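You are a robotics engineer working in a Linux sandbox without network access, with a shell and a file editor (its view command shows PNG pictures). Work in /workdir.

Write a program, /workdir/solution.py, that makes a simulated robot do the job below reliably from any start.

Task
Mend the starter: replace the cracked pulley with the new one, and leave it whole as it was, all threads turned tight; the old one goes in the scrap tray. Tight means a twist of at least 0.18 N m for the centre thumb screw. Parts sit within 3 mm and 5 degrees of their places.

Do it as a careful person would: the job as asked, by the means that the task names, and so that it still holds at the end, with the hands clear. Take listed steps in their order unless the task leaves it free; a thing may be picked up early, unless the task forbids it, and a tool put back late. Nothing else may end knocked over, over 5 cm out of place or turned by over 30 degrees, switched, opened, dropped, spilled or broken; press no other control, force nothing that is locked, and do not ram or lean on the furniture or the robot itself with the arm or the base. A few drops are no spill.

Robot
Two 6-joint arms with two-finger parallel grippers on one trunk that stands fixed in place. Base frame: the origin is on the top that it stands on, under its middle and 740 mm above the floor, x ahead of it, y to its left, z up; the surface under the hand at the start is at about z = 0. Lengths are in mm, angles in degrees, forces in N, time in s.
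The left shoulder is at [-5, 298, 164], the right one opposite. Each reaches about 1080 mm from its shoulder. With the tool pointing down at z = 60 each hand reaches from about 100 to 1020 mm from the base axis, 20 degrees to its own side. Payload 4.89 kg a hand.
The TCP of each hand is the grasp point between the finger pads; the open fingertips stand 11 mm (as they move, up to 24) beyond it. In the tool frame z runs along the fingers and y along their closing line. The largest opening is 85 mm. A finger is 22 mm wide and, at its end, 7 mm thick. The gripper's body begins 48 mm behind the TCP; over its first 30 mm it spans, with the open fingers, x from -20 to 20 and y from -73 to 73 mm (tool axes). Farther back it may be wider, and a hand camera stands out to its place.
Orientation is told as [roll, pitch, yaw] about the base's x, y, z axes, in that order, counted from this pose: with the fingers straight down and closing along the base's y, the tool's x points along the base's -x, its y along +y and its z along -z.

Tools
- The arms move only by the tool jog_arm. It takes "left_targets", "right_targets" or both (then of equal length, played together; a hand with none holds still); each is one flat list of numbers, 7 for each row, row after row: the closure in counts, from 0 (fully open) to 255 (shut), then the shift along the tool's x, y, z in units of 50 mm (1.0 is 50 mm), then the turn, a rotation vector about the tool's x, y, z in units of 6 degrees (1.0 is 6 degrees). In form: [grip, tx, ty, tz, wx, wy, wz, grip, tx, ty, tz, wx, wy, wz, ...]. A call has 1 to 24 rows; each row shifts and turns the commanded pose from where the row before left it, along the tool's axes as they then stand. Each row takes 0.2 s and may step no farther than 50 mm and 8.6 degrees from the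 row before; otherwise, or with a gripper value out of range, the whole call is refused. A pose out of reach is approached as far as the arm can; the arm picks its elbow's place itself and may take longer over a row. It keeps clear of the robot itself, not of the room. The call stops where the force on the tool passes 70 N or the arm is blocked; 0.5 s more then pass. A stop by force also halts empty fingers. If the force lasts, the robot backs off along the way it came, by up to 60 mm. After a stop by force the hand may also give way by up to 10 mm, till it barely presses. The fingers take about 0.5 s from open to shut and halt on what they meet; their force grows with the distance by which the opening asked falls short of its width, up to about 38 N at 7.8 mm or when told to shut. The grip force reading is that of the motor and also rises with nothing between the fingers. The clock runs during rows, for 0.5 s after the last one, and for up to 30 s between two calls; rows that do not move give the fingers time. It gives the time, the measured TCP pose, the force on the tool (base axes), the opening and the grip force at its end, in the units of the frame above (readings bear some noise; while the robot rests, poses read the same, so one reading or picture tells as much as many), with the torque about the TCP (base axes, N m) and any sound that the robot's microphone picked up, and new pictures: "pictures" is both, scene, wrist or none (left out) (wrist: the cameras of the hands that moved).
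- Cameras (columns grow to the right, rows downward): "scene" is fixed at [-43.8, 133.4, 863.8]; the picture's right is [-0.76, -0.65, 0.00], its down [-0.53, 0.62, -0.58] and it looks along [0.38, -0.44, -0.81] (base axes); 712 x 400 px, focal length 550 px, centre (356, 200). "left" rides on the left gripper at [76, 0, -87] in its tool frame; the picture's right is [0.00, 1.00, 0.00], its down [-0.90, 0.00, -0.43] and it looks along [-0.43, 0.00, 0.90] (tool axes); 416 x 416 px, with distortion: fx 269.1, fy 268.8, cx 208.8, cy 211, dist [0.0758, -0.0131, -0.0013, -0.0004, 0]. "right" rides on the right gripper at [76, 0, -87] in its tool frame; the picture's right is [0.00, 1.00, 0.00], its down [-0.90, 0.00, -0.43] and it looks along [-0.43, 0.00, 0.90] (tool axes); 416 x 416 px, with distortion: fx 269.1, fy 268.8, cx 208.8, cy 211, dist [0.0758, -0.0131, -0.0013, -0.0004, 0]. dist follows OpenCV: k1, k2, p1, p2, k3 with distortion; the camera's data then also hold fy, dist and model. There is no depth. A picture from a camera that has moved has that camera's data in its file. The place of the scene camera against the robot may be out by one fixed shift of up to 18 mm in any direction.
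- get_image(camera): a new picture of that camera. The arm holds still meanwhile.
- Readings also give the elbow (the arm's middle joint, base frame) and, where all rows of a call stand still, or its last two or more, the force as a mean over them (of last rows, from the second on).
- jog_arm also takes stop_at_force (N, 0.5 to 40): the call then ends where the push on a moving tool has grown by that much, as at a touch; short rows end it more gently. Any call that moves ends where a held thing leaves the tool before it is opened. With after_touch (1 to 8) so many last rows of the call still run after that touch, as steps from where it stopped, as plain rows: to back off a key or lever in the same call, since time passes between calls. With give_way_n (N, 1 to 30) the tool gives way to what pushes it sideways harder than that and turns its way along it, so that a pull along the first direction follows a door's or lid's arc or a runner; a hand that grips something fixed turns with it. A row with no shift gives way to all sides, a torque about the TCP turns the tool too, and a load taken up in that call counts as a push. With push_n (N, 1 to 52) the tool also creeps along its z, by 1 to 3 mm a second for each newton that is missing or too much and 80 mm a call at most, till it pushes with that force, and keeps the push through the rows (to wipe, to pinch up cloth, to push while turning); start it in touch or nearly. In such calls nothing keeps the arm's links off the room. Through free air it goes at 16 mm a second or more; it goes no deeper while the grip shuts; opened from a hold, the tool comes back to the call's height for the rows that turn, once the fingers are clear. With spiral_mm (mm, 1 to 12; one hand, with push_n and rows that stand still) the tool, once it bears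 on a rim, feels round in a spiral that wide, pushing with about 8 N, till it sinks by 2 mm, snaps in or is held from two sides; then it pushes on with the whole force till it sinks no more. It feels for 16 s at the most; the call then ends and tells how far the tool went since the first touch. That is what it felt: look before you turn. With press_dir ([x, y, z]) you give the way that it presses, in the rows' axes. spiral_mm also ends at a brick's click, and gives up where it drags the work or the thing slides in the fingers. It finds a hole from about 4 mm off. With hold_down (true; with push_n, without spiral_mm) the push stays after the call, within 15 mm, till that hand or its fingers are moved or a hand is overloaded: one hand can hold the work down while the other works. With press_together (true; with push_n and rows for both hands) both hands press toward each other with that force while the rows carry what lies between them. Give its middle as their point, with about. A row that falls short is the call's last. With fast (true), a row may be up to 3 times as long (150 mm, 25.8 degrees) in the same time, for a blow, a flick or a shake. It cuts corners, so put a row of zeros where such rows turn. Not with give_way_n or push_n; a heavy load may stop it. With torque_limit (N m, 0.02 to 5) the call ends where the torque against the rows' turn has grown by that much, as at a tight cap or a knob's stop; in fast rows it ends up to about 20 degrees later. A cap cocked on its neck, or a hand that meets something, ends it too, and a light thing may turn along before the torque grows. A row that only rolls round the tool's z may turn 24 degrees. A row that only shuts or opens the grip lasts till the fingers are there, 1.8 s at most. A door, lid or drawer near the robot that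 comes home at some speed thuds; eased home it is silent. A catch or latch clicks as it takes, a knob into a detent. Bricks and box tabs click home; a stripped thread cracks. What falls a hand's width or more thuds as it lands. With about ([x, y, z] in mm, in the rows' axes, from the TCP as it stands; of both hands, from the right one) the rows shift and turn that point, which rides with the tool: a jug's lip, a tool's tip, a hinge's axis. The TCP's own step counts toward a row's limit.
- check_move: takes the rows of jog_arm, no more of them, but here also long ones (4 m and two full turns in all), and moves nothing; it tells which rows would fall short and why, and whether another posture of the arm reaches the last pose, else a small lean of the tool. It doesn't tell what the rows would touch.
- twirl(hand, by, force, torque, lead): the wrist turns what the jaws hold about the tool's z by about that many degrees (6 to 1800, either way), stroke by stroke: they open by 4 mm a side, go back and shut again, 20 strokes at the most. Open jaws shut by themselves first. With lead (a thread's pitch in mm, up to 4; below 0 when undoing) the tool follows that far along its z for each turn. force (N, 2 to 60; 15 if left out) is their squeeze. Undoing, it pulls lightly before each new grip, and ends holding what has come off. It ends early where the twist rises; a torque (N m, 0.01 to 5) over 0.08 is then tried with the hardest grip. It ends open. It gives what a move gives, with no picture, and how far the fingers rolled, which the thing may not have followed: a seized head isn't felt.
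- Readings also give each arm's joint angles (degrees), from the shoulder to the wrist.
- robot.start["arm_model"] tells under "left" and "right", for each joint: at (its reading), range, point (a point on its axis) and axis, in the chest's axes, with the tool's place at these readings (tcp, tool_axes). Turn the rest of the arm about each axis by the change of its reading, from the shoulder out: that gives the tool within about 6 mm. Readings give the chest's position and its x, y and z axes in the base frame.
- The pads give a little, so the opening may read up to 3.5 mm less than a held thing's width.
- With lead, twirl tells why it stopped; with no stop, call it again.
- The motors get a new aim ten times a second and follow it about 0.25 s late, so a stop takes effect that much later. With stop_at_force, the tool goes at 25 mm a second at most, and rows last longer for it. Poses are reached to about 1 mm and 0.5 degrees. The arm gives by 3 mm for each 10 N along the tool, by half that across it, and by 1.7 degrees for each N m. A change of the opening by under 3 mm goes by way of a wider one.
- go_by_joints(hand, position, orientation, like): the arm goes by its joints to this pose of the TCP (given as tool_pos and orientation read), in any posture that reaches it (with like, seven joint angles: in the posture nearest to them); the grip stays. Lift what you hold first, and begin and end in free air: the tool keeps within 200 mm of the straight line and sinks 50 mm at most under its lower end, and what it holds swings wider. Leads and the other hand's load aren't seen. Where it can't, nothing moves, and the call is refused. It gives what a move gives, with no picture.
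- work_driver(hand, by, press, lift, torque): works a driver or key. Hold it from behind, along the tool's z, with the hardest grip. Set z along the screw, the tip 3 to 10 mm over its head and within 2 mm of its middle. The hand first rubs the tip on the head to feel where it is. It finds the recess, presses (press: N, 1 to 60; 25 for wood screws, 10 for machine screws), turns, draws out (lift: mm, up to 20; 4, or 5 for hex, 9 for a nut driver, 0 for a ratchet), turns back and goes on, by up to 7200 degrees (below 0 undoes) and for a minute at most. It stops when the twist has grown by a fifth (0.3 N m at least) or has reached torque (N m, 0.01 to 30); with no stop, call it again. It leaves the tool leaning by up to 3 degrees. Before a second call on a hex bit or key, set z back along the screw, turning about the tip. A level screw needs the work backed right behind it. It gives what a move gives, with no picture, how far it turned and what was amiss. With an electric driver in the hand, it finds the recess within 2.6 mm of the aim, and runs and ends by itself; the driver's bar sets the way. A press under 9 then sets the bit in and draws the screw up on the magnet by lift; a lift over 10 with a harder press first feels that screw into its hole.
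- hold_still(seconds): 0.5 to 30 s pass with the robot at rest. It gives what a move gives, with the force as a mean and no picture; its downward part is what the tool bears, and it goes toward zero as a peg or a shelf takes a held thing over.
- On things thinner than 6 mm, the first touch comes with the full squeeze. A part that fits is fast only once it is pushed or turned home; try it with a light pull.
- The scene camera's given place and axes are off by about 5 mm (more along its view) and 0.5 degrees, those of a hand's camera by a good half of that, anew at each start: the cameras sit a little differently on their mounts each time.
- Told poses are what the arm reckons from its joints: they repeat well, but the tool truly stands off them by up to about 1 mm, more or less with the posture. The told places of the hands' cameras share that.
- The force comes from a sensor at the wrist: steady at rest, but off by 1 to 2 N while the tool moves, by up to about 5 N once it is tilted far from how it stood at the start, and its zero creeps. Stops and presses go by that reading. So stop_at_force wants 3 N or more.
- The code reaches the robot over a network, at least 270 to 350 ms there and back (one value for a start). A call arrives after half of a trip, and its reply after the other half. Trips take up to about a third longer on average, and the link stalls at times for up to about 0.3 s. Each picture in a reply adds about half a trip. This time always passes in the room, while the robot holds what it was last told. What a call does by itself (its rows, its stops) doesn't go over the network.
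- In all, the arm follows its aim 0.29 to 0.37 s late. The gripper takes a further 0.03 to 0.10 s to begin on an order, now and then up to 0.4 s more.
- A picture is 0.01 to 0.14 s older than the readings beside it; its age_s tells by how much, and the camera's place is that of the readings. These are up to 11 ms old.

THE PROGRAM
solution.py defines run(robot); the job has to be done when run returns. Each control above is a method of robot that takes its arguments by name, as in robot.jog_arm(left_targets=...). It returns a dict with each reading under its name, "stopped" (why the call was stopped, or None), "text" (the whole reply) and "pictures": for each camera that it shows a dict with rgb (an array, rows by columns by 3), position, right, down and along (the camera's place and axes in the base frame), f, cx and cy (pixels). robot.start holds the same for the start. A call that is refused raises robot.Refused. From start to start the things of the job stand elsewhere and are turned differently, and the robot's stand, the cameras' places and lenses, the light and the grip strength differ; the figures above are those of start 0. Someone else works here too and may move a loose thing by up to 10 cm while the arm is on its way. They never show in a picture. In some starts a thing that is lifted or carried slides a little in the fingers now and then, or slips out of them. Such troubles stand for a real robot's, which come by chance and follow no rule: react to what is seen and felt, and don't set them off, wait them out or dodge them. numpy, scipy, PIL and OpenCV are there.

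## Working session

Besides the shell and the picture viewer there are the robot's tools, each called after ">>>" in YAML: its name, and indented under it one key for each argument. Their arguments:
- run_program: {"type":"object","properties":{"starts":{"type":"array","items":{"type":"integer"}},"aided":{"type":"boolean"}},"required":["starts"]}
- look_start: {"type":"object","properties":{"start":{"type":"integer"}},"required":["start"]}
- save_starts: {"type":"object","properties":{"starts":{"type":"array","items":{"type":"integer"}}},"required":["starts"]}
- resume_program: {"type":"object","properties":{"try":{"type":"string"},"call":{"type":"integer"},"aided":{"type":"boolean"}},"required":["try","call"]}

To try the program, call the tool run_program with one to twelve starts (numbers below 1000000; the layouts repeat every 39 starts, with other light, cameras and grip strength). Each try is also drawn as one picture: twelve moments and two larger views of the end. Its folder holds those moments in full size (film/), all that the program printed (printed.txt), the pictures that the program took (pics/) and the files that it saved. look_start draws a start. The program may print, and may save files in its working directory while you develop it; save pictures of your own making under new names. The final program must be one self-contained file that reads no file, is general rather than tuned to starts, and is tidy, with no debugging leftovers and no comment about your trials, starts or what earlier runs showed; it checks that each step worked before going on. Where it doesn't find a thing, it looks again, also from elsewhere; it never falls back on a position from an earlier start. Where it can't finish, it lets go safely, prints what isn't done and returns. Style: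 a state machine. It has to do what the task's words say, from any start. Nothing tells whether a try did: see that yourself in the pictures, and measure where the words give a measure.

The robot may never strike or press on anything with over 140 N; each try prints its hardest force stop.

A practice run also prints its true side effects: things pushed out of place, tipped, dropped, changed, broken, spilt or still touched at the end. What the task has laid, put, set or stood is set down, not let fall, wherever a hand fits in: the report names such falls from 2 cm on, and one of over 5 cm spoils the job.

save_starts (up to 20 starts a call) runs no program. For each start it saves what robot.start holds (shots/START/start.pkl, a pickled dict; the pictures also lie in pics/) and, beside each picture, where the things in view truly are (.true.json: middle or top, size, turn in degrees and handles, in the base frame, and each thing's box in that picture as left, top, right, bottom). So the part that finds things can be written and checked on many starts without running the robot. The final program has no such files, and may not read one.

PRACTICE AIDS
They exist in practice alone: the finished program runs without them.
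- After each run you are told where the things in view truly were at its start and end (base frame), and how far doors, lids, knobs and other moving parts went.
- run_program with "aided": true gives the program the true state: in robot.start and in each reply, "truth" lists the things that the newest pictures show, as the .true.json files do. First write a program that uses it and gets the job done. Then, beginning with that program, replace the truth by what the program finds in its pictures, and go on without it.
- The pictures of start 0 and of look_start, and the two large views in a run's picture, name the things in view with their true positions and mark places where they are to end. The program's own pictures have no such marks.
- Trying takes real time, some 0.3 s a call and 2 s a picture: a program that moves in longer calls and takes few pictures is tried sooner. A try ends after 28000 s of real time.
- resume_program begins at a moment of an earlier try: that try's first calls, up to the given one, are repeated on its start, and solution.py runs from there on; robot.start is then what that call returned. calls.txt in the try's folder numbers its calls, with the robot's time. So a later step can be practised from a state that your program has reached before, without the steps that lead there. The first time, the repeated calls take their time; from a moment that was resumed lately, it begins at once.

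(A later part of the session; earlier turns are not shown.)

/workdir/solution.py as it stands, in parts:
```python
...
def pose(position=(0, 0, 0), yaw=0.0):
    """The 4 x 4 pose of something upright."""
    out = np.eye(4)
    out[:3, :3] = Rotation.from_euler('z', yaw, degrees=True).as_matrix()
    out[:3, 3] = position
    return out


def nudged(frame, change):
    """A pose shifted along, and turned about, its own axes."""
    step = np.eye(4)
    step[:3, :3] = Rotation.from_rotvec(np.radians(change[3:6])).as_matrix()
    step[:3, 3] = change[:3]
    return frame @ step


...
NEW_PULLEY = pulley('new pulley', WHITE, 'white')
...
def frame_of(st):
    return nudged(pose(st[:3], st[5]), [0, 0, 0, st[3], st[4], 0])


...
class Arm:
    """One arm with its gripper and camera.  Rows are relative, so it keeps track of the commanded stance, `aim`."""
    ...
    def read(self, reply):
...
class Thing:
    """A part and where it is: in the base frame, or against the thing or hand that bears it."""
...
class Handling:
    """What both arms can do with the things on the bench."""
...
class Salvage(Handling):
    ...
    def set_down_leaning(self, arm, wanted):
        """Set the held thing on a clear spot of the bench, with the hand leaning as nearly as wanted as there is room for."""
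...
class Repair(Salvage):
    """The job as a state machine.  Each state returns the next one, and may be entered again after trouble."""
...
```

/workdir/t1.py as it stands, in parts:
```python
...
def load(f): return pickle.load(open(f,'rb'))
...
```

>>> run_program:
  starts: [0,1,3,4,7,16,19,23]
  aided: true

```text
start 0: the program ran to its end; ended at 1115 s after 633 calls; force stops 0; side effects: none; picture: runs/023_start0/film.png
truly, at the start (base frame, mm): recoil starter housing middle [256.0, -400.0, 24.0], turned -75.0 degrees; new pulley middle [173.0, -210.0, 16.0], turned -164.0 degrees; starter pawl middle [247.0, -395.0, 39.0], turned 105.0 degrees; friction plate middle [266.0, -397.0, 47.0], turned -75.0 degrees; centre thumb screw middle [266.0, -397.0, 50.0], turned -75.0 degrees; cracked pulley middle [266.0, -397.0, 28.0], turned -75.0 degrees; scrap top [260.0, -590.0, 4.0], turned -90.0 degrees; case thumb nut middle [379.0, 25.0, 8.0], turned -90.0 degrees; scrap tray middle [260.0, -590.0, 14.0], turned -90.0 degrees; case thumb nut middle [317.0, 25.0, 8.0], turned -90.0 degrees; gear case cover middle [362.0, 177.0, 22.0], turned -90.0 degrees; screw stand middle [345.0, -180.0, 10.0], turned -90.0 degrees; case thumb nut middle [255.0, 25.0, 8.0], turned -90.0 degrees; throttle lockout lever middle [117.0, -1136.0, 10.0], turned -84.0 degrees
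truly, at the end (base frame, mm): recoil starter housing middle [256.0, -399.0, 24.0], turned -75.0 degrees; new pulley middle [266.0, -397.0, 28.0], turned 105.0 degrees; starter pawl middle [334.0, -130.0, 5.0], turned -61.0 degrees; starter pawl middle [237.0, -93.0, 27.0], turned 105.0 degrees; friction plate middle [270.0, -231.0, 7.0], turned -74.0 degrees; centre thumb screw middle [345.0, -181.0, 24.0], turned -66.0 degrees; cracked pulley middle [255.0, -95.0, 16.0], turned -75.0 degrees; scrap top [260.0, -590.0, 4.0], turned -90.0 degrees; screw stand middle [344.0, -181.0, 10.0], turned -90.0 degrees; case thumb nut middle [317.0, 25.0, 8.0], turned -90.0 degrees; case thumb nut middle [379.0, 25.0, 8.0], turned -90.0 degrees; case thumb nut middle [255.0, 25.0, 8.0], turned -90.0 degrees; gear case cover middle [362.0, 177.0, 22.0], turned -90.0 degrees; leaflet middle [547.0, -411.0, 133.0], turned -96.0 degrees
stow_screw: the thumb screw slipped out of the fingers
right_fallen: the fingers met something on their way down
right_fallen: the thumb screw does not come to stand upright
remove_plate: the friction plate slipped out of the fingers
fit_pulley: the new pulley slipped out of the fingers
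fit_pawls: the pawl slipped out of the fingers
right_fallen: the fingers met something on their way down
right_fallen: the fingers met something on their way down
right_fallen: the fingers met something on their way down
right_fallen: the fingers met something on their way down
Not done: fitting the pawls; closing the starter and tightening its screw; putting the old pulley in the scrap tray

start 1: the program ran to its end; ended at 1065 s after 663 calls; force stops 0; side effects: none; picture: runs/023_start1/film.png
truly, at the start (base frame, mm): recoil starter housing middle [305.0, -370.0, 24.0], turned -90.0 degrees; new pulley middle [199.0, -144.0, 16.0], turned -171.0 degrees; starter pawl middle [333.0, -377.0, 39.0], turned -90.0 degrees; starter pawl middle [297.0, -363.0, 39.0], turned 90.0 degrees; friction plate middle [315.0, -370.0, 47.0], turned -90.0 degrees; centre thumb screw middle [315.0, -370.0, 50.0], turned -90.0 degrees; cracked pulley middle [315.0, -370.0, 28.0], turned -90.0 degrees; scrap top [310.0, -590.0, 4.0], turned -90.0 degrees; leaflet middle [572.0, -360.0, 133.0], turned -89.0 degrees; scrap tray middle [310.0, -590.0, 14.0], turned -90.0 degrees; case thumb nut middle [367.0, 25.0, 8.0], turned -90.0 degrees; case thumb nut middle [429.0, 25.0, 8.0], turned -90.0 degrees; screw stand middle [395.0, -180.0, 10.0], turned -90.0 degrees; case thumb nut middle [305.0, 25.0, 8.0], turned -90.0 degrees; grease stopper middle [305.0, 135.0, 17.0], turned -90.0 degrees; gear case cover middle [412.0, 177.0, 22.0], turned -90.0 degrees
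truly, at the end (base frame, mm): recoil starter housing middle [305.0, -370.0, 24.0], turned -90.0 degrees; new pulley middle [315.0, -370.0, 28.0], turned -90.0 degrees; starter pawl middle [204.0, -231.0, 5.0], turned -72.0 degrees; friction plate middle [294.0, -214.0, 7.0], turned -90.0 degrees; centre thumb screw middle [396.0, -179.0, 24.0], turned -139.0 degrees; cracked pulley middle [319.0, -85.0, 16.0], turned -90.0 degrees; scrap top [310.0, -590.0, 4.0], turned -90.0 degrees; screw stand middle [395.0, -179.0, 10.0], turned -91.0 degrees; case thumb nut middle [305.0, 25.0, 8.0], turned -90.0 degrees; leaflet middle [572.0, -360.0, 133.0], turned -89.0 degrees; scrap tray middle [310.0, -590.0, 14.0], turned -90.0 degrees
fit_pawls: the pawl slipped out of the fingers
fit_pawls: the pawl slipped out of the fingers
right_fallen: the fingers met something on their way down
right_fallen: the pawl does not come to stand upright
right_fallen: the pawl does not come to stand upright
right_fallen: the pawl does not come to stand upright
right_fallen: the pawl does not come to stand upright
right_fallen: the pawl does not come to stand upright
Not done: fitting the pawls; closing the starter and tightening its screw; putting the old pulley in the scrap tray

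start 3: the simulator could not run this start; take another

start 4: the program ran to its end; ended at 670 s after 384 calls; force stops 0; side effects: none; picture: runs/023_start4/film.png
truly, at the start (base frame, mm): recoil starter housing middle [284.0, -379.0, 24.0], turned -69.0 degrees; new pulley middle [258.0, -155.0, 16.0], turned -65.0 degrees; friction plate middle [293.0, -375.0, 47.0], turned -69.0 degrees; centre thumb screw middle [293.0, -375.0, 50.0], turned -69.0 degrees; cracked pulley middle [293.0, -375.0, 28.0], turned -69.0 degrees; scrap top [310.0, -590.0, 4.0], turned -90.0 degrees; screw stand middle [395.0, -180.0, 10.0], turned -90.0 degrees; case thumb nut middle [429.0, 25.0, 8.0], turned -90.0 degrees; leaflet middle [573.0, -382.0, 133.0], turned -99.0 degrees; scrap tray middle [310.0, -590.0, 14.0], turned -90.0 degrees; gear case cover middle [412.0, 177.0, 22.0], turned -90.0 degrees; pin block middle [305.0, 190.0, 7.0], turned -90.0 degrees
truly, at the end (base frame, mm): recoil starter housing middle [283.0, -379.0, 24.0], turned -69.0 degrees; new pulley middle [292.0, -375.0, 28.0], turned -69.0 degrees; starter pawl middle [251.0, -242.0, 13.0], turned 152.0 degrees; friction plate middle [259.0, -247.0, 7.0], turned -89.0 degrees; centre thumb screw middle [395.0, -180.0, 24.0], turned -125.0 degrees; cracked pulley middle [356.0, -64.0, 16.0], turned -60.0 degrees; scrap top [310.0, -590.0, 4.0], turned -90.0 degrees; screw stand middle [395.0, -180.0, 10.0], turned -90.0 degrees; leaflet middle [573.0, -382.0, 133.0], turned -99.0 degrees; scrap tray middle [310.0, -590.0, 14.0], turned -90.0 degrees
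remove_pulley: the cracked pulley slipped out of the fingers
fit_pawls: the pawl slipped out of the fingers
right_fallen: the fingers met something on their way down
right_fallen: the fingers met something on their way down
right_fallen: the fingers met something on their way down
right_fallen: the pawl slipped out of the fingers
right_fallen: the pawl slipped out of the fingers
right_fallen: the pawl slipped out of the fingers
Not done: fitting the pawls; closing the starter and tightening its screw; putting the old pulley in the scrap tray

start 7: the program ran to its end; ended at 944 s after 437 calls; force stops 0; side effects: none; picture: runs/023_start7/film.png
truly, at the start (base frame, mm): recoil starter housing middle [305.0, -320.0, 24.0], turned -90.0 degrees; new pulley middle [143.0, -118.0, 16.0], turned 161.0 degrees; friction plate middle [315.0, -320.0, 47.0], turned -90.0 degrees; centre thumb screw middle [315.0, -320.0, 50.0], turned -90.0 degrees; cracked pulley middle [315.0, -320.0, 28.0], turned -90.0 degrees; scrap top [310.0, -540.0, 4.0], turned -90.0 degrees; screw stand middle [395.0, -130.0, 10.0], turned -90.0 degrees; case thumb nut middle [429.0, 75.0, 8.0], turned -90.0 degrees; case thumb nut middle [367.0, 75.0, 8.0], turned -90.0 degrees; case thumb nut middle [305.0, 75.0, 8.0], turned -90.0 degrees; leaflet middle [598.0, -326.0, 133.0], turned -97.0 degrees; scrap tray middle [310.0, -540.0, 14.0], turned -90.0 degrees; gear case cover middle [412.0, 227.0, 22.0], turned -90.0 degrees; pin block middle [305.0, 240.0, 7.0], turned -90.0 degrees
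truly, at the end (base frame, mm): recoil starter housing middle [306.0, -320.0, 24.0], turned -90.0 degrees; starter pawl middle [298.0, -312.0, 39.0], turned 90.0 degrees; friction plate middle [316.0, -320.0, 47.0], turned -91.0 degrees; cracked pulley middle [316.0, -319.0, 28.0], turned -90.0 degrees; scrap top [310.0, -540.0, 4.0], turned -90.0 degrees; scrap tray middle [310.0, -540.0, 14.0], turned -90.0 degrees; leaflet middle [598.0, -326.0, 133.0], turned -97.0 degrees; screw stand middle [395.0, -130.0, 10.0], turned -90.0 degrees
stow_screw: the thumb screw slipped out of the fingers
right_fallen: the fingers did not close on the thumb screw
right_fallen: the fingers did not close on the thumb screw
find_fallen: the thumb screw is not to be found
find_fallen: the thumb screw is not to be found
right_fallen: the fingers did not close on the thumb screw
right_fallen: the fingers met something on their way down
right_fallen: the fingers did not close on the thumb screw
right_fallen: the fingers did not close on the thumb screw
Not done: fitting the new pulley; fitting the pawls; closing the starter and tightening its screw; putting the old pulley in the scrap tray

start 16: the program ran to its end; ended at 945 s after 548 calls; force stops 0; side effects: none; picture: runs/023_start16/film.png
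truly, at the start (base frame, mm): recoil starter housing middle [262.0, -284.0, 24.0], turned -83.0 degrees; new pulley middle [197.0, -118.0, 16.0], turned 89.0 degrees; starter pawl middle [253.0, -278.0, 39.0], turned 97.0 degrees; friction plate middle [272.0, -282.0, 47.0], turned -83.0 degrees; centre thumb screw middle [272.0, -282.0, 50.0], turned -83.0 degrees; cracked pulley middle [272.0, -282.0, 28.0], turned -83.0 degrees; screw stand middle [345.0, -80.0, 10.0], turned -90.0 degrees; case thumb nut middle [379.0, 125.0, 8.0], turned -90.0 degrees; case thumb nut middle [317.0, 125.0, 8.0], turned -90.0 degrees; case thumb nut middle [255.0, 125.0, 8.0], turned -90.0 degrees; leaflet middle [530.0, -389.0, 133.0], turned -76.0 degrees; upper handle shell middle [273.0, -1068.0, 7.0], turned -86.0 degrees; scrap tray middle [260.0, -490.0, 14.0], turned -90.0 degrees; throttle lockout lever middle [118.0, -1036.0, 10.0], turned -84.0 degrees; gear case cover middle [362.0, 277.0, 22.0], turned -90.0 degrees
truly, at the end (base frame, mm): recoil starter housing middle [261.0, -284.0, 24.0], turned -83.0 degrees; new pulley middle [271.0, -282.0, 28.0], turned 97.0 degrees; starter pawl middle [253.0, -278.0, 39.0], turned 98.0 degrees; starter pawl middle [285.0, -132.0, 5.0], turned -49.0 degrees; friction plate middle [104.0, -186.0, 7.0], turned -90.0 degrees; centre thumb screw middle [346.0, -80.0, 24.0], turned -139.0 degrees; cracked pulley middle [255.0, 5.0, 16.0], turned -90.0 degrees; scrap top [260.0, -490.0, 4.0], turned -90.0 degrees; screw stand middle [345.0, -80.0, 10.0], turned -90.0 degrees; scrap tray middle [260.0, -490.0, 14.0], turned -90.0 degrees; case thumb nut middle [255.0, 125.0, 8.0], turned -90.0 degrees; case thumb nut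 middle [317.0, 125.0, 8.0], turned -90.0 degrees; leaflet middle [530.0, -389.0, 133.0], turned -76.0 degrees; case thumb nut middle [379.0, 125.0, 8.0], turned -90.0 degrees
fit_pulley: the new pulley slipped out of the fingers
fit_pawls: the pawl slipped out of the fingers
right_fallen: the fingers met something on their way down
fit_pawls: the pawl slipped out of the fingers
right_fallen: the fingers did not close on the pawl
right_fallen: the fingers did not close on the pawl
right_fallen: the pawl does not come to stand upright
right_fallen: the pawl does not come to stand upright
right_fallen: the pawl does not come to stand upright
Not done: fitting the pawls; closing the starter and tightening its screw; putting the old pulley in the scrap tray

start 19: the program ran to its end; ended at 810 s after 442 calls; force stops 0; side effects: none; picture: runs/023_start19/film.png
truly, at the start (base frame, mm): recoil starter housing middle [303.0, -355.0, 24.0], turned -100.0 degrees; new pulley middle [253.0, -63.0, 16.0], turned 173.0 degrees; friction plate middle [313.0, -357.0, 47.0], turned -100.0 degrees; centre thumb screw middle [313.0, -357.0, 50.0], turned -100.0 degrees; cracked pulley middle [313.0, -357.0, 28.0], turned -100.0 degrees; scrap top [310.0, -590.0, 4.0], turned -90.0 degrees; scrap tray middle [310.0, -590.0, 14.0], turned -90.0 degrees; case thumb nut middle [367.0, 25.0, 8.0], turned -90.0 degrees; case thumb nut middle [429.0, 25.0, 8.0], turned -90.0 degrees; screw stand middle [395.0, -180.0, 10.0], turned -90.0 degrees; case thumb nut middle [305.0, 25.0, 8.0], turned -90.0 degrees; leaflet middle [587.0, -309.0, 133.0], turned -100.0 degrees; grease stopper middle [305.0, 135.0, 17.0], turned -90.0 degrees; gear case cover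 middle [412.0, 177.0, 22.0], turned -90.0 degrees; dowel pin middle [305.0, 190.0, 16.0], turned -90.0 degrees; pin block middle [305.0, 190.0, 7.0], turned -90.0 degrees
truly, at the end (base frame, mm): recoil starter housing middle [302.0, -355.0, 24.0], turned -100.0 degrees; starter pawl middle [310.0, -128.0, 5.0], turned 4.0 degrees; starter pawl middle [200.0, -165.0, 27.0], turned 76.0 degrees; friction plate middle [338.0, -196.0, 7.0], turned -81.0 degrees; centre thumb screw middle [395.0, -180.0, 24.0], turned -152.0 degrees; cracked pulley middle [215.0, -177.0, 16.0], turned -107.0 degrees; scrap top [310.0, -590.0, 4.0], turned -90.0 degrees; case thumb nut middle [305.0, 25.0, 8.0], turned -90.0 degrees; case thumb nut middle [367.0, 25.0, 8.0], turned -90.0 degrees; case thumb nut middle [429.0, 25.0, 8.0], turned -90.0 degrees; screw stand middle [395.0, -180.0, 10.0], turned -90.0 degrees; grease stopper middle [305.0, 135.0, 17.0], turned -90.0 degrees; gear case cover middle [412.0, 177.0, 22.0], turned -90.0 degrees; pin block middle [305.0, 190.0, 7.0], turned -90.0 degrees; leaflet middle [587.0, -309.0, 133.0], turned -100.0 degrees
remove_plate: the friction plate slipped out of the fingers
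fit_pawls: the pawl slipped out of the fingers
right_fallen: the fingers met something on their way down
right_fallen: the fingers met something on their way down
right_fallen: the pawl does not come to stand upright
right_fallen: the pawl does not come to stand upright
right_fallen: the pawl does not come to stand upright
right_fallen: the pawl does not come to stand upright
Not done: fitting the pawls; closing the starter and tightening its screw; putting the old pulley in the scrap tray

start 23: the program ran to its end; ended at 516 s after 268 calls; force stops 0; side effects: none; picture: runs/023_start23/film.png
truly, at the start (base frame, mm): recoil starter housing middle [305.0, -320.0, 24.0], turned -90.0 degrees; new pulley middle [156.0, -158.0, 16.0], turned 66.0 degrees; starter pawl middle [332.0, -327.0, 39.0], turned -90.0 degrees; starter pawl middle [297.0, -313.0, 39.0], turned 90.0 degrees; friction plate middle [315.0, -320.0, 47.0], turned -90.0 degrees; centre thumb screw middle [315.0, -320.0, 50.0], turned -90.0 degrees; cracked pulley middle [315.0, -320.0, 28.0], turned -90.0 degrees; scrap top [310.0, -540.0, 4.0], turned -90.0 degrees; screw stand middle [395.0, -130.0, 10.0], turned -90.0 degrees; case thumb nut middle [429.0, 75.0, 8.0], turned -90.0 degrees; case thumb nut middle [367.0, 75.0, 8.0], turned -90.0 degrees; case thumb nut middle [305.0, 75.0, 8.0], turned -90.0 degrees; scrap tray middle [310.0, -540.0, 14.0], turned -90.0 degrees; leaflet middle [572.0, -368.0, 133.0], turned -83.0 degrees; gear case cover middle [412.0, 227.0, 22.0], turned -90.0 degrees
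truly, at the end (base frame, mm): recoil starter housing middle [305.0, -319.0, 24.0], turned -90.0 degrees; new pulley middle [315.0, -319.0, 28.0], turned 90.0 degrees; starter pawl middle [277.0, -141.0, 5.0], turned 94.0 degrees; starter pawl middle [243.0, -58.0, 27.0], turned 89.0 degrees; friction plate middle [311.0, -174.0, 7.0], turned -90.0 degrees; centre thumb screw middle [394.0, -129.0, 24.0], turned -141.0 degrees; cracked pulley middle [260.0, -65.0, 16.0], turned -90.0 degrees; scrap top [310.0, -540.0, 4.0], turned -90.0 degrees; screw stand middle [395.0, -130.0, 10.0], turned -90.0 degrees; leaflet middle [572.0, -368.0, 133.0], turned -83.0 degrees; gear case cover middle [412.0, 227.0, 22.0], turned -90.0 degrees; scrap tray middle [310.0, -540.0, 14.0], turned -90.0 degrees
fit_pawls: the pawl slipped out of the fingers
right_fallen: the fingers met something on their way down
right_fallen: the fingers met something on their way down
right_fallen: the fingers met something on their way down
right_fallen: the fingers met something on their way down
right_fallen: the fingers met something on their way down
right_fallen: the fingers met something on their way down
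Not done: fitting the pawls; closing the starter and tightening its screw; putting the old pulley in the scrap tray
```

```bash
cd /workdir; python s.py 023 0 1 23 | cut -c1-150
```

```text
== start0 t=1114 chk 21 last give_up
    156 induced drop of thumb screw u 0.71 [ 323.5 -242. 92.4 0.1 -0.1 -177.7]
    160 T:stow_screw the thumb screw slipped out of the fingers
    209 ready False
    209   loc thumb_screw v16 q0.57 [ 452.6 -362.8 23.1] tilt 55 ERR [ 128.6 -121.8 7.1] {[324, -241, 16], T0}
    226 T:right_fallen the fingers met something on their way down
    307 ready False
    307   loc thumb_screw v28 q0.47 [ 319.8 -239.6 17.9] tilt 19 ERR [-4.2 1.4 1.9] {[324, -241, 16], T0}
    321 picked w 25.6/25.6 lean -0 -> -19 in hand [-0.5 -0. 5.9]
    332 set down [ 269.3 -228.1 89.9 -0.2 -18.6 -15. ]
    356 ready False
    356   loc thumb_screw v32 q0.68 [ 277.1 -229.6 7.5] tilt 67 ERR [ 2.1 0.4 -1.5] {[275, -230, 9], T64}
    376 picked w 25.6/25.5 lean -0 -> 67 in hand [ 0.3 -0. 6.1]
    389 set down [ 289.5 -221.9 80.5 0.2 66. 30.5]
    406 ready False
    406   loc thumb_screw v36 q0.47 [ 270.2 -232.3 19.1] tilt 29 ERR [-5.8 -2.3 3.1] {[276, -230, 16], T0}
    420 picked w 25.6/25.5 lean 0 -> 29 in hand [-0. 0. 5.8]
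    431 set down [ 262.5 -234.6 87.2 0.2 29.1 -150.1]
    446 ready False
    446   loc thumb_screw v40 q0.64 [ 279.2 -224.5 7.5] tilt 67 ERR [ 2.2 1.5 -1.5] {[277, -226, 9], T64}
    461 picked w 25.3/25.5 lean 0 -> 67 in hand [ 0.1 -0. 6.6]
    473 set down [ 290.2 -222.1 79.6 0.2 65.8 30.3]
    490 ready False
    490   loc thumb_screw v44 q0.47 [ 271. -231.9 19.3] tilt 28 ERR [-6. -1.9 3.3] {[277, -230, 16], T0}
    504 picked w 25.6/25.6 lean 0 -> 28 in hand [-0.3 0. 5.5]
    515 set down [ 262.3 -234.4 87.9 -0.2 28.1 -150. ]
    530 ready False
    530   loc thumb_screw v48 q0.58 [ 276.6 -222.7 11.7] tilt 90 ERR [2.6 4.3 2.7] {[274, -227, 9], T64}
    544 picked w 26.4/25.5 lean -15 -> 67 in hand [0.1 0. 5.5]
    559 set down [ 282.2 -207.6 75.2 -0. 67.2 45.1]
    576 ready False
    576   loc thumb_screw v52 q0.62 [ 273.3 -217.9 7.5] tilt 67 ERR [ 0.3 -0.9 -1.5] {[273, -217, 9], T64}
    590 picked w 25.3/25.5 lean 0 -> 67 in hand [-0.2 0. 6.3]
    609 set down [ 253.5 -234.4 78. 0.3 66.6 -164.7]
    624 ready False
    624   loc thumb_screw v56 q0.47 [ 264.6 -229.9 17.9] tilt 20 ERR [-4.4 1.1 1.9] {[269, -231, 16], T0}
    624 T:right_fallen the thumb screw does not come to stand upright
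    643 ready True 1.00/0.50 0.29/0.26 0.12/0.50 1.00/0.50 0.20/0.50
    643   loc thumb_screw v60 q0.47 [ 268.1 -229.1 14.5] tilt 0 ERR [-0.9 1.9 -1.5] {[269, -231, 16], T0}
    683 induced drop of friction plate u 0.20 [ 267.1 -363. 81.8 0.2 0. -150. ]
    687 T:remove_plate the friction plate slipped out of the fingers
    728 ready False
    728   loc friction_plate v72 q0.53 [ 266.3 -350.1 33.3] tilt 12 ERR [0.3 0.9 1.3] {[266, -351, 32], T12}
    742 picked w 48.5/50.0 lean -0 -> 12 in hand [-0.2 0. 5.9]
    753 set down [ 270. -232.8 71.2 -0.1 11.7 -90. ]
    770 ready True 0.85/0.55 0.95/0.55 0.87/0.58 0.87/0.58
    770   loc friction_plate v76 q0.59 [ 270.9 -229.7 6.5] tilt 0 ERR [ 0.9 1.3 -0.5] {[270, -231, 7], T0}
    814 induced drop of new pulley u 0.00 [ 173.9 -209.4 72.6 0. 0. -73.9]
    818 T:fit_pulley the new pulley slipped out of the fingers
    861 ready False
    861   loc new_pulley v89 q0.47 [ 173.5 -211.1 18.6] tilt 0 ERR [-0.5 -1.1 2.6] {[174, -210, 16], T0}
    874 picked w 56.8/57.0 lean 0 -> -0 in hand [0.1 0. 2.4]
    884 set down [ 64.7 -179.9 82.4 -0.1 -0.1 -89.9]
    909 ready True 1.00/0.57 1.00/0.55 1.00/0.55 1.00/0.56
    909   loc new_pulley v93 q0.51 [ 63.3 -180.4 17.9] tilt 0 ERR [-1.7 -1.4 1.9] {[65, -179, 16], T0}
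    957 induced drop of pawl u 0.20 [ 268.6 -151.9 76.1 0. 0.1 -34.6]
    962 T:fit_pawls the pawl slipped out of the fingers
    1005 ready False
    1005   loc pawl v105 q0.44 [ 334.7 -129.4 6.4] tilt 35 ERR [0.7 0.6 1.4] {[334, -130, 5], T90}
    1014 T:right_fallen the fingers met something on their way down
    1029 ready False
    1029   loc pawl v109 q0.48 [ 334.9 -129.3 6.1] tilt 33 ERR [0.9 0.7 1.1] {[334, -130, 5], T90}
    1038 T:right_fallen the fingers met something on their way down
    1062 ready False
    1062   loc pawl v113 q0.51 [ 334.5 -129.5 6.9] tilt 90 ERR [0.5 0.5 1.9] {[334, -130, 5], T90}
    1076 T:right_fallen the fingers met something on their way down
    1100 ready False
    1100   loc pawl v117 q0.51 [ 334.2 -129.6 7.7] tilt 90 ERR [0.2 0.4 2.7] {[334, -130, 5], T90}
    1110 T:right_fallen the fingers met something on their way down
== start1 t=1065 chk 107 last give_up
    179 slide friction q0.63 [ 1.  -0.1 -0.8] tilt 0.2 ERR [0.5 0.1] z-0.8 yaw 0.0 tilt 0
    261 induced drop of pawl u 0.80 [ 306.9 -308.4 82.4 0.1 -0.1 -159.3]
    270 T:fit_pawls the pawl slipped out of the fingers
    324 ready False
    324   loc pawl v31 q0.45 [ 330.2 -244.7 6.9] tilt 53 ERR [2.2 0.3 1.9] {[328, -245, 5], T90}
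    338 picked w 27.6/26.4 lean 0 -> 53 in hand [7.2 0. 5.4]
    350 set down [ 214.5 -229.9 72.1 -0.1 52.8 -180. ]
    378 ready False
    378   loc pawl v35 q0.44 [ 222.6 -231.4 5.4] tilt 99 ERR [-0.4 -0.4 0.4] {[223, -231, 5], T0}
    394 picked w 26.4/26.7 lean 0 -> 67 in hand [0.3 0. 5.6]
    418 set down [ 202.9 -233.6 69.9 -0. 44.5 -164.7]
    434 ready False
    434   loc pawl v39 q0.49 [ 220.6 -230.2 5.9] tilt 31 ERR [ 0.6 -0.2 0.9] {[220, -230, 5], T0}
    448 picked w 26.4/26.8 lean 0 -> 31 in hand [0.2 0. 6.5]
    459 set down [ 228.3 -227.8 71.2 -0.3 31.3 14.8]
    484 ready True 1.00/0.65 1.00/0.68 1.00/0.63 1.00/0.68
    484   loc pawl v43 q0.48 [ 217.8 -234.6 4.4] tilt 0 ERR [ 1.8 -0.6 -0.6] {[216, -234, 5], T0}
    528 induced drop of pawl u 0.28 [ 310.8 -159.4 77.5 0. -0.1 -64.8]
    533 T:fit_pawls the pawl slipped out of the fingers
    574 ready False
    574   loc pawl v55 q0.49 [ 346.6 -220.4 5.6] tilt 90 ERR [ 0.6 -0.4 -0.4] {[346, -220, 6], T90}
    590 T:right_fallen the fingers met something on their way down
    614 ready False
    614   loc pawl v59 q0.57 [ 346.4 -220.1 5.7] tilt 100 ERR [ 0.4 -0.1 -0.3] {[346, -220, 6], T90}
    627 picked w 26.0/26.5 lean -15 -> -35 in hand [-7.5 0. 5.3]
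    638 set down [ 224. -225.5 71.6 0.2 -35. -75. ]
    658 ready False
    658   loc pawl v63 q0.57 [ 225.9 -231.7 5.7] tilt 81 ERR [ 0.9 0.3 -0.3] {[225, -232, 6], T90}
    674 picked w 26.0/26.4 lean 45 -> -35 in hand [7. 0. 2.8]
    687 set down [ 215.2 -212.8 71.1 -0. -35.1 -75.1]
    706 ready False
    706   loc pawl v67 q0.50 [ 221.1 -228.2 5.1] tilt 104 ERR [ 1.1 -0.2 0.1] {[220, -228, 5], T0}
    723 picked w 26.4/26.8 lean -15 -> 67 in hand [0.1 0. 2.4]
    748 set down [ 214.3 -243.4 70. 0. 39.4 -90. ]
    767 ready False
    767   loc pawl v71 q0.55 [ 215.1 -233.7 5.6] tilt 80 ERR [ 1.1 0.3 -0.4] {[214, -234, 6], T90}
    780 picked w 26.4/26.5 lean -15 -> 65 in hand [0.1 0. 2. ]
    794 set down [ 227.8 -220.2 64.8 -0.1 64.8 30.2]
    812 ready False
    812   loc pawl v75 q0.46 [ 212.2 -230.1 7.1] tilt 53 ERR [ 0.2 -1.1 2.1] {[212, -229, 5], T0}
    830 picked w 26.0/26.8 lean 0 -> 53 in hand [-0. 0. 5.8]
    842 set down [ 225.5 -218.9 67.9 0. 52.6 45.3]
    862 ready False
    862   loc pawl v79 q0.51 [ 217.3 -230.7 5.6] tilt 72 ERR [1.3 0.3 0.6] {[216, -231, 5], T90}
    878 picked w 26.4/26.8 lean -0 -> 67 in hand [-0.7 0. 3.1]
    906 set down [ 195.8 -233.1 70. 0.1 44.8 -164.9]
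    923 ready False
    923   loc pawl v83 q0.51 [ 202.4 -229.2 5.5] tilt 25 ERR [ 1.4 -0.2 0.5] {[201, -229, 5], T0}
    936 picked w 26.0/26.7 lean 0 -> 25 in hand [0.4 0. 3.3]
    947 set down [ 217.6 -228.1 71.4 -0. 24.7 15.1]
    972 ready False
    972   loc pawl v87 q0.49 [ 205.8 -231.3 4.7] tilt 11 ERR [ 1.8 -0.3 -0.3] {[204, -231, 5], T0}
    972 T:right_fallen the pawl does not come to stand upright
    999 ready False
    999   loc pawl v91 q0.43 [ 203.9 -232.2 5.5] tilt 19 ERR [-0.1 -1.2 0.5] {[204, -231, 5], T0}
    999 T:right_fallen the pawl does not come to stand upright
    1016 ready False
    1016   loc pawl v95 q0.48 [ 205.5 -232.1 5.7] tilt 33 ERR [ 1.5 -1.1 0.7] {[204, -231, 5], T0}
    1016 T:right_fallen the pawl does not come to stand upright
    1043 ready False
    1043   loc pawl v99 q0.44 [ 206. -231.5 4.9] tilt 16 ERR [ 2. -0.5 -0.1] {[204, -231, 5], T0}
    1043 T:right_fallen the pawl does not come to stand upright
    1060 ready False
    1060   loc pawl v103 q0.47 [ 204.7 -231.8 5.5] tilt 24 ERR [ 0.7 -0.8 0.5] {[204, -231, 5], T0}
    1060 T:right_fallen the pawl does not come to stand upright
== start23 t=516 chk 0 last give_up
    267 induced drop of pawl u 0.19 [ 280.3 -113.8 76.8 0. 0.1 -166. ]
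    273 T:fit_pawls the pawl slipped out of the fingers
    316 ready False
    316   loc pawl v31 q0.48 [ 276.6 -141. 5.9] tilt 75 ERR [-0.4 0. 0.9] {[277, -141, 5], T90}
    328 T:right_fallen the fingers met something on their way down
    352 ready False
    352   loc pawl v35 q0.56 [ 277.5 -140.7 5.6] tilt 90 ERR [0.5 0.3 0.6] {[277, -141, 5], T90}
    362 T:right_fallen the fingers met something on their way down
    388 ready False
    388   loc pawl v39 q0.55 [ 276.9 -140.7 7.8] tilt 90 ERR [-0.1 0.3 2.8] {[277, -141, 5], T90}
    402 T:right_fallen the fingers met something on their way down
    428 ready False
    428   loc pawl v43 q0.54 [ 276.3 -140.8 6.3] tilt 79 ERR [-0.7 0.2 1.3] {[277, -141, 5], T90}
    438 T:right_fallen the fingers met something on their way down
    462 ready False
    462   loc pawl v47 q0.57 [ 277.3 -140.3 5.6] tilt 90 ERR [0.3 0.7 0.6] {[277, -141, 5], T90}
    478 T:right_fallen the fingers met something on their way down
    502 ready False
    502   loc pawl v51 q0.58 [ 277.5 -140.7 5.3] tilt 100 ERR [0.5 0.3 0.3] {[277, -141, 5], T90}
    513 T:right_fallen the fingers met something on their way down
```

```bash
cd /workdir && ls -ld --time-style=full-iso runs/023_* runs/022_start1 solution.py; for d in runs/023_*; do echo $d $(ls -l --time-style=+%H:%M $d/v001.pkl $d/log.txt $d/film.png 2>/dev/null | awk '{print $6,$7}' | sed 's/runs[^ ]*\///'); done; ls runs/023_start3 2>/dev/null | head; tail -5 runs/023_start3/log.txt; ps aux --sort=-%cpu | head -5; uptime
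```

```text
drwxr-xr-x 4 agent agent  4096 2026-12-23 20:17:17.819842065 +0000 runs/022_start1
drwxr-xr-x 4 agent agent  4096 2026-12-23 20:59:51.603935404 +0000 runs/023_start0
drwxr-xr-x 4 agent agent  4096 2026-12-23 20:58:33.411932546 +0000 runs/023_start1
drwxr-xr-x 4 agent agent  4096 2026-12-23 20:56:52.419928855 +0000 runs/023_start16
drwxr-xr-x 4 agent agent  4096 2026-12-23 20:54:04.343922712 +0000 runs/023_start19
drwxr-xr-x 4 agent agent  4096 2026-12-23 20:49:16.671912197 +0000 runs/023_start23
drwxr-xr-x 4 agent agent  4096 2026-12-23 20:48:26.311910357 +0000 runs/023_start3
drwxr-xr-x 4 agent agent  4096 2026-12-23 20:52:02.099918244 +0000 runs/023_start4
drwxr-xr-x 4 agent agent  4096 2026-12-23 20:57:26.231930090 +0000 runs/023_start7
-rw-r--r-- 1 agent agent 94175 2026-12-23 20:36:33.171646336 +0000 solution.py
runs/023_start0 00:00 film.png 20:59 log.txt 20:37 v001.pkl
runs/023_start1 00:00 film.png 20:58 log.txt 20:38 v001.pkl
runs/023_start16 00:00 film.png 20:56 log.txt 20:37 v001.pkl
runs/023_start19 00:00 film.png 20:53 log.txt 20:38 v001.pkl
runs/023_start23 00:00 film.png 20:48 log.txt 20:38 v001.pkl
runs/023_start3 20:48 log.txt 20:37 v001.pkl
runs/023_start4 00:00 film.png 20:51 log.txt 20:38 v001.pkl
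runs/023_start7 00:00 film.png 20:57 log.txt 20:38 v001.pkl
log.txt
pics
printed.txt
room.pkl
solution.py
v001.pkl
v002.pkl
v003.pkl
v004.pkl
v005.pkl
 448.1     jog l 7 {'stop_at_force': 7} [196.0, -331.6, 51.4] [-0.2, -15.0, -74.1] F [-1.3, -0.5, -0.3] Mz 0.02 w 69.2 0.0 
 450.0     jog l 4  [195.8, -332.2, 51.8] [-0.2, -15.0, -74.1] F [-1.5, -0.4, -0.2] Mz 0.04 w 56.8 31.0 
 450.0   hold new pulley [  0.2   0.1 -35.6] yaw -177.9
 451.8     jog l 4 {'stop_at_force': 10} [195.9, -332.4, 63.3] [-0.2, -15.0, -74.1] F [-1.0, -0.7, -1.5] Mz 0.01 w 56.8 31.1 
 451.8   NOTE picked w 56.8/57.0 lean -15 -> 3 in hand [-0.7  0.   1.8]
USER       PID %CPU %MEM    VSZ   RSS TTY      STAT START   TIME COMMAND
root         1  0.2  0.3  65216 13220 ?        S<Ll Dec23   2:09 /process_api --firecracker-init --addr 0.0.0.0:2024 --max-ws-buffer-size 32768 --block-local-connections --log-vsock-port 5002 --control-vsock-port 5001 --listen-vsock-port 2024 --tcp-readiness-only --auth-required
root      5506  0.1  0.0      0     0 ?        I    04:24   0:00 [kdamond.0]
root      5465  0.0  0.0      0     0 ?        I    04:24   0:00 [kworker/0:2-events]
 04:25:44 up 12:54,  0 users,  load average: 0.56, 0.89, 0.96
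```

```bash
cd /workdir && cat runs/023_start3/printed.txt; cat > /tmp/rep.py <<'E'
import pickle,sys,os,time,glob,faulthandler
faulthandler.dump_traceback_later(40,exit=True)
os.makedirs('/tmp/dry',exist_ok=True); os.chdir('/tmp/dry')
exec(open('/workdir/solution.py').read().split('# ================= development')[0])
class R:
    class Refused(Exception): pass
    def check_move(s,**k): return {'text':'ok'}
r=R(); r.start=pickle.load(open('/workdir/shots/3/start.pkl','rb'))
j=Repair(r); a=j.left
j.room.bare,j.room.height=pickle.load(open('/workdir/runs/023_start3/room.pkl','rb'))
d=pickle.load(open(sorted(glob.glob('/workdir/runs/023_start3/v*.pkl'))[-1],'rb'))
P={p.name:p for p in list(globals().values()) if isinstance(p,Part)}
j.things=[Thing(P[n],f) for n,f in d['things']]+[j.new]
a.aim=a.at=np.array([195.9,-332.4,63.3,0,-15,-74.1]); a.frame=frame_of(a.at); a.width=56.8
j.new.offset=nudged(pose((0.2,0.1,-35.6)),[0,0,0,0,-3,0]); j.new.base=a; a.load=j.new; a.grip=NEW_PULLEY.grip
rs=Arm.reaches
def rs2(s,path): print('path of',len(path),flush=True); return rs(s,path)
Arm.reaches=rs2
Handling.travel=lambda s,arm,g: sys.exit('ok')
j.set_down_leaning(a,3)
E
timeout 60 python /tmp/rep.py 2>&1 | tail -12
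```

```text
remove_pulley: the cracked pulley slipped out of the fingers
fit_pulley: the new pulley slipped out of the fingers
right_fallen: the new pulley is out of reach
right_fallen: the fingers did not close on the new pulley
path of 8
path of 29
Timeout (0:00:40)!
Thread 0x00007f60dd30d780 (most recent call first):
  File "<string>", line ??? in nudged
  <invalid frame>
```

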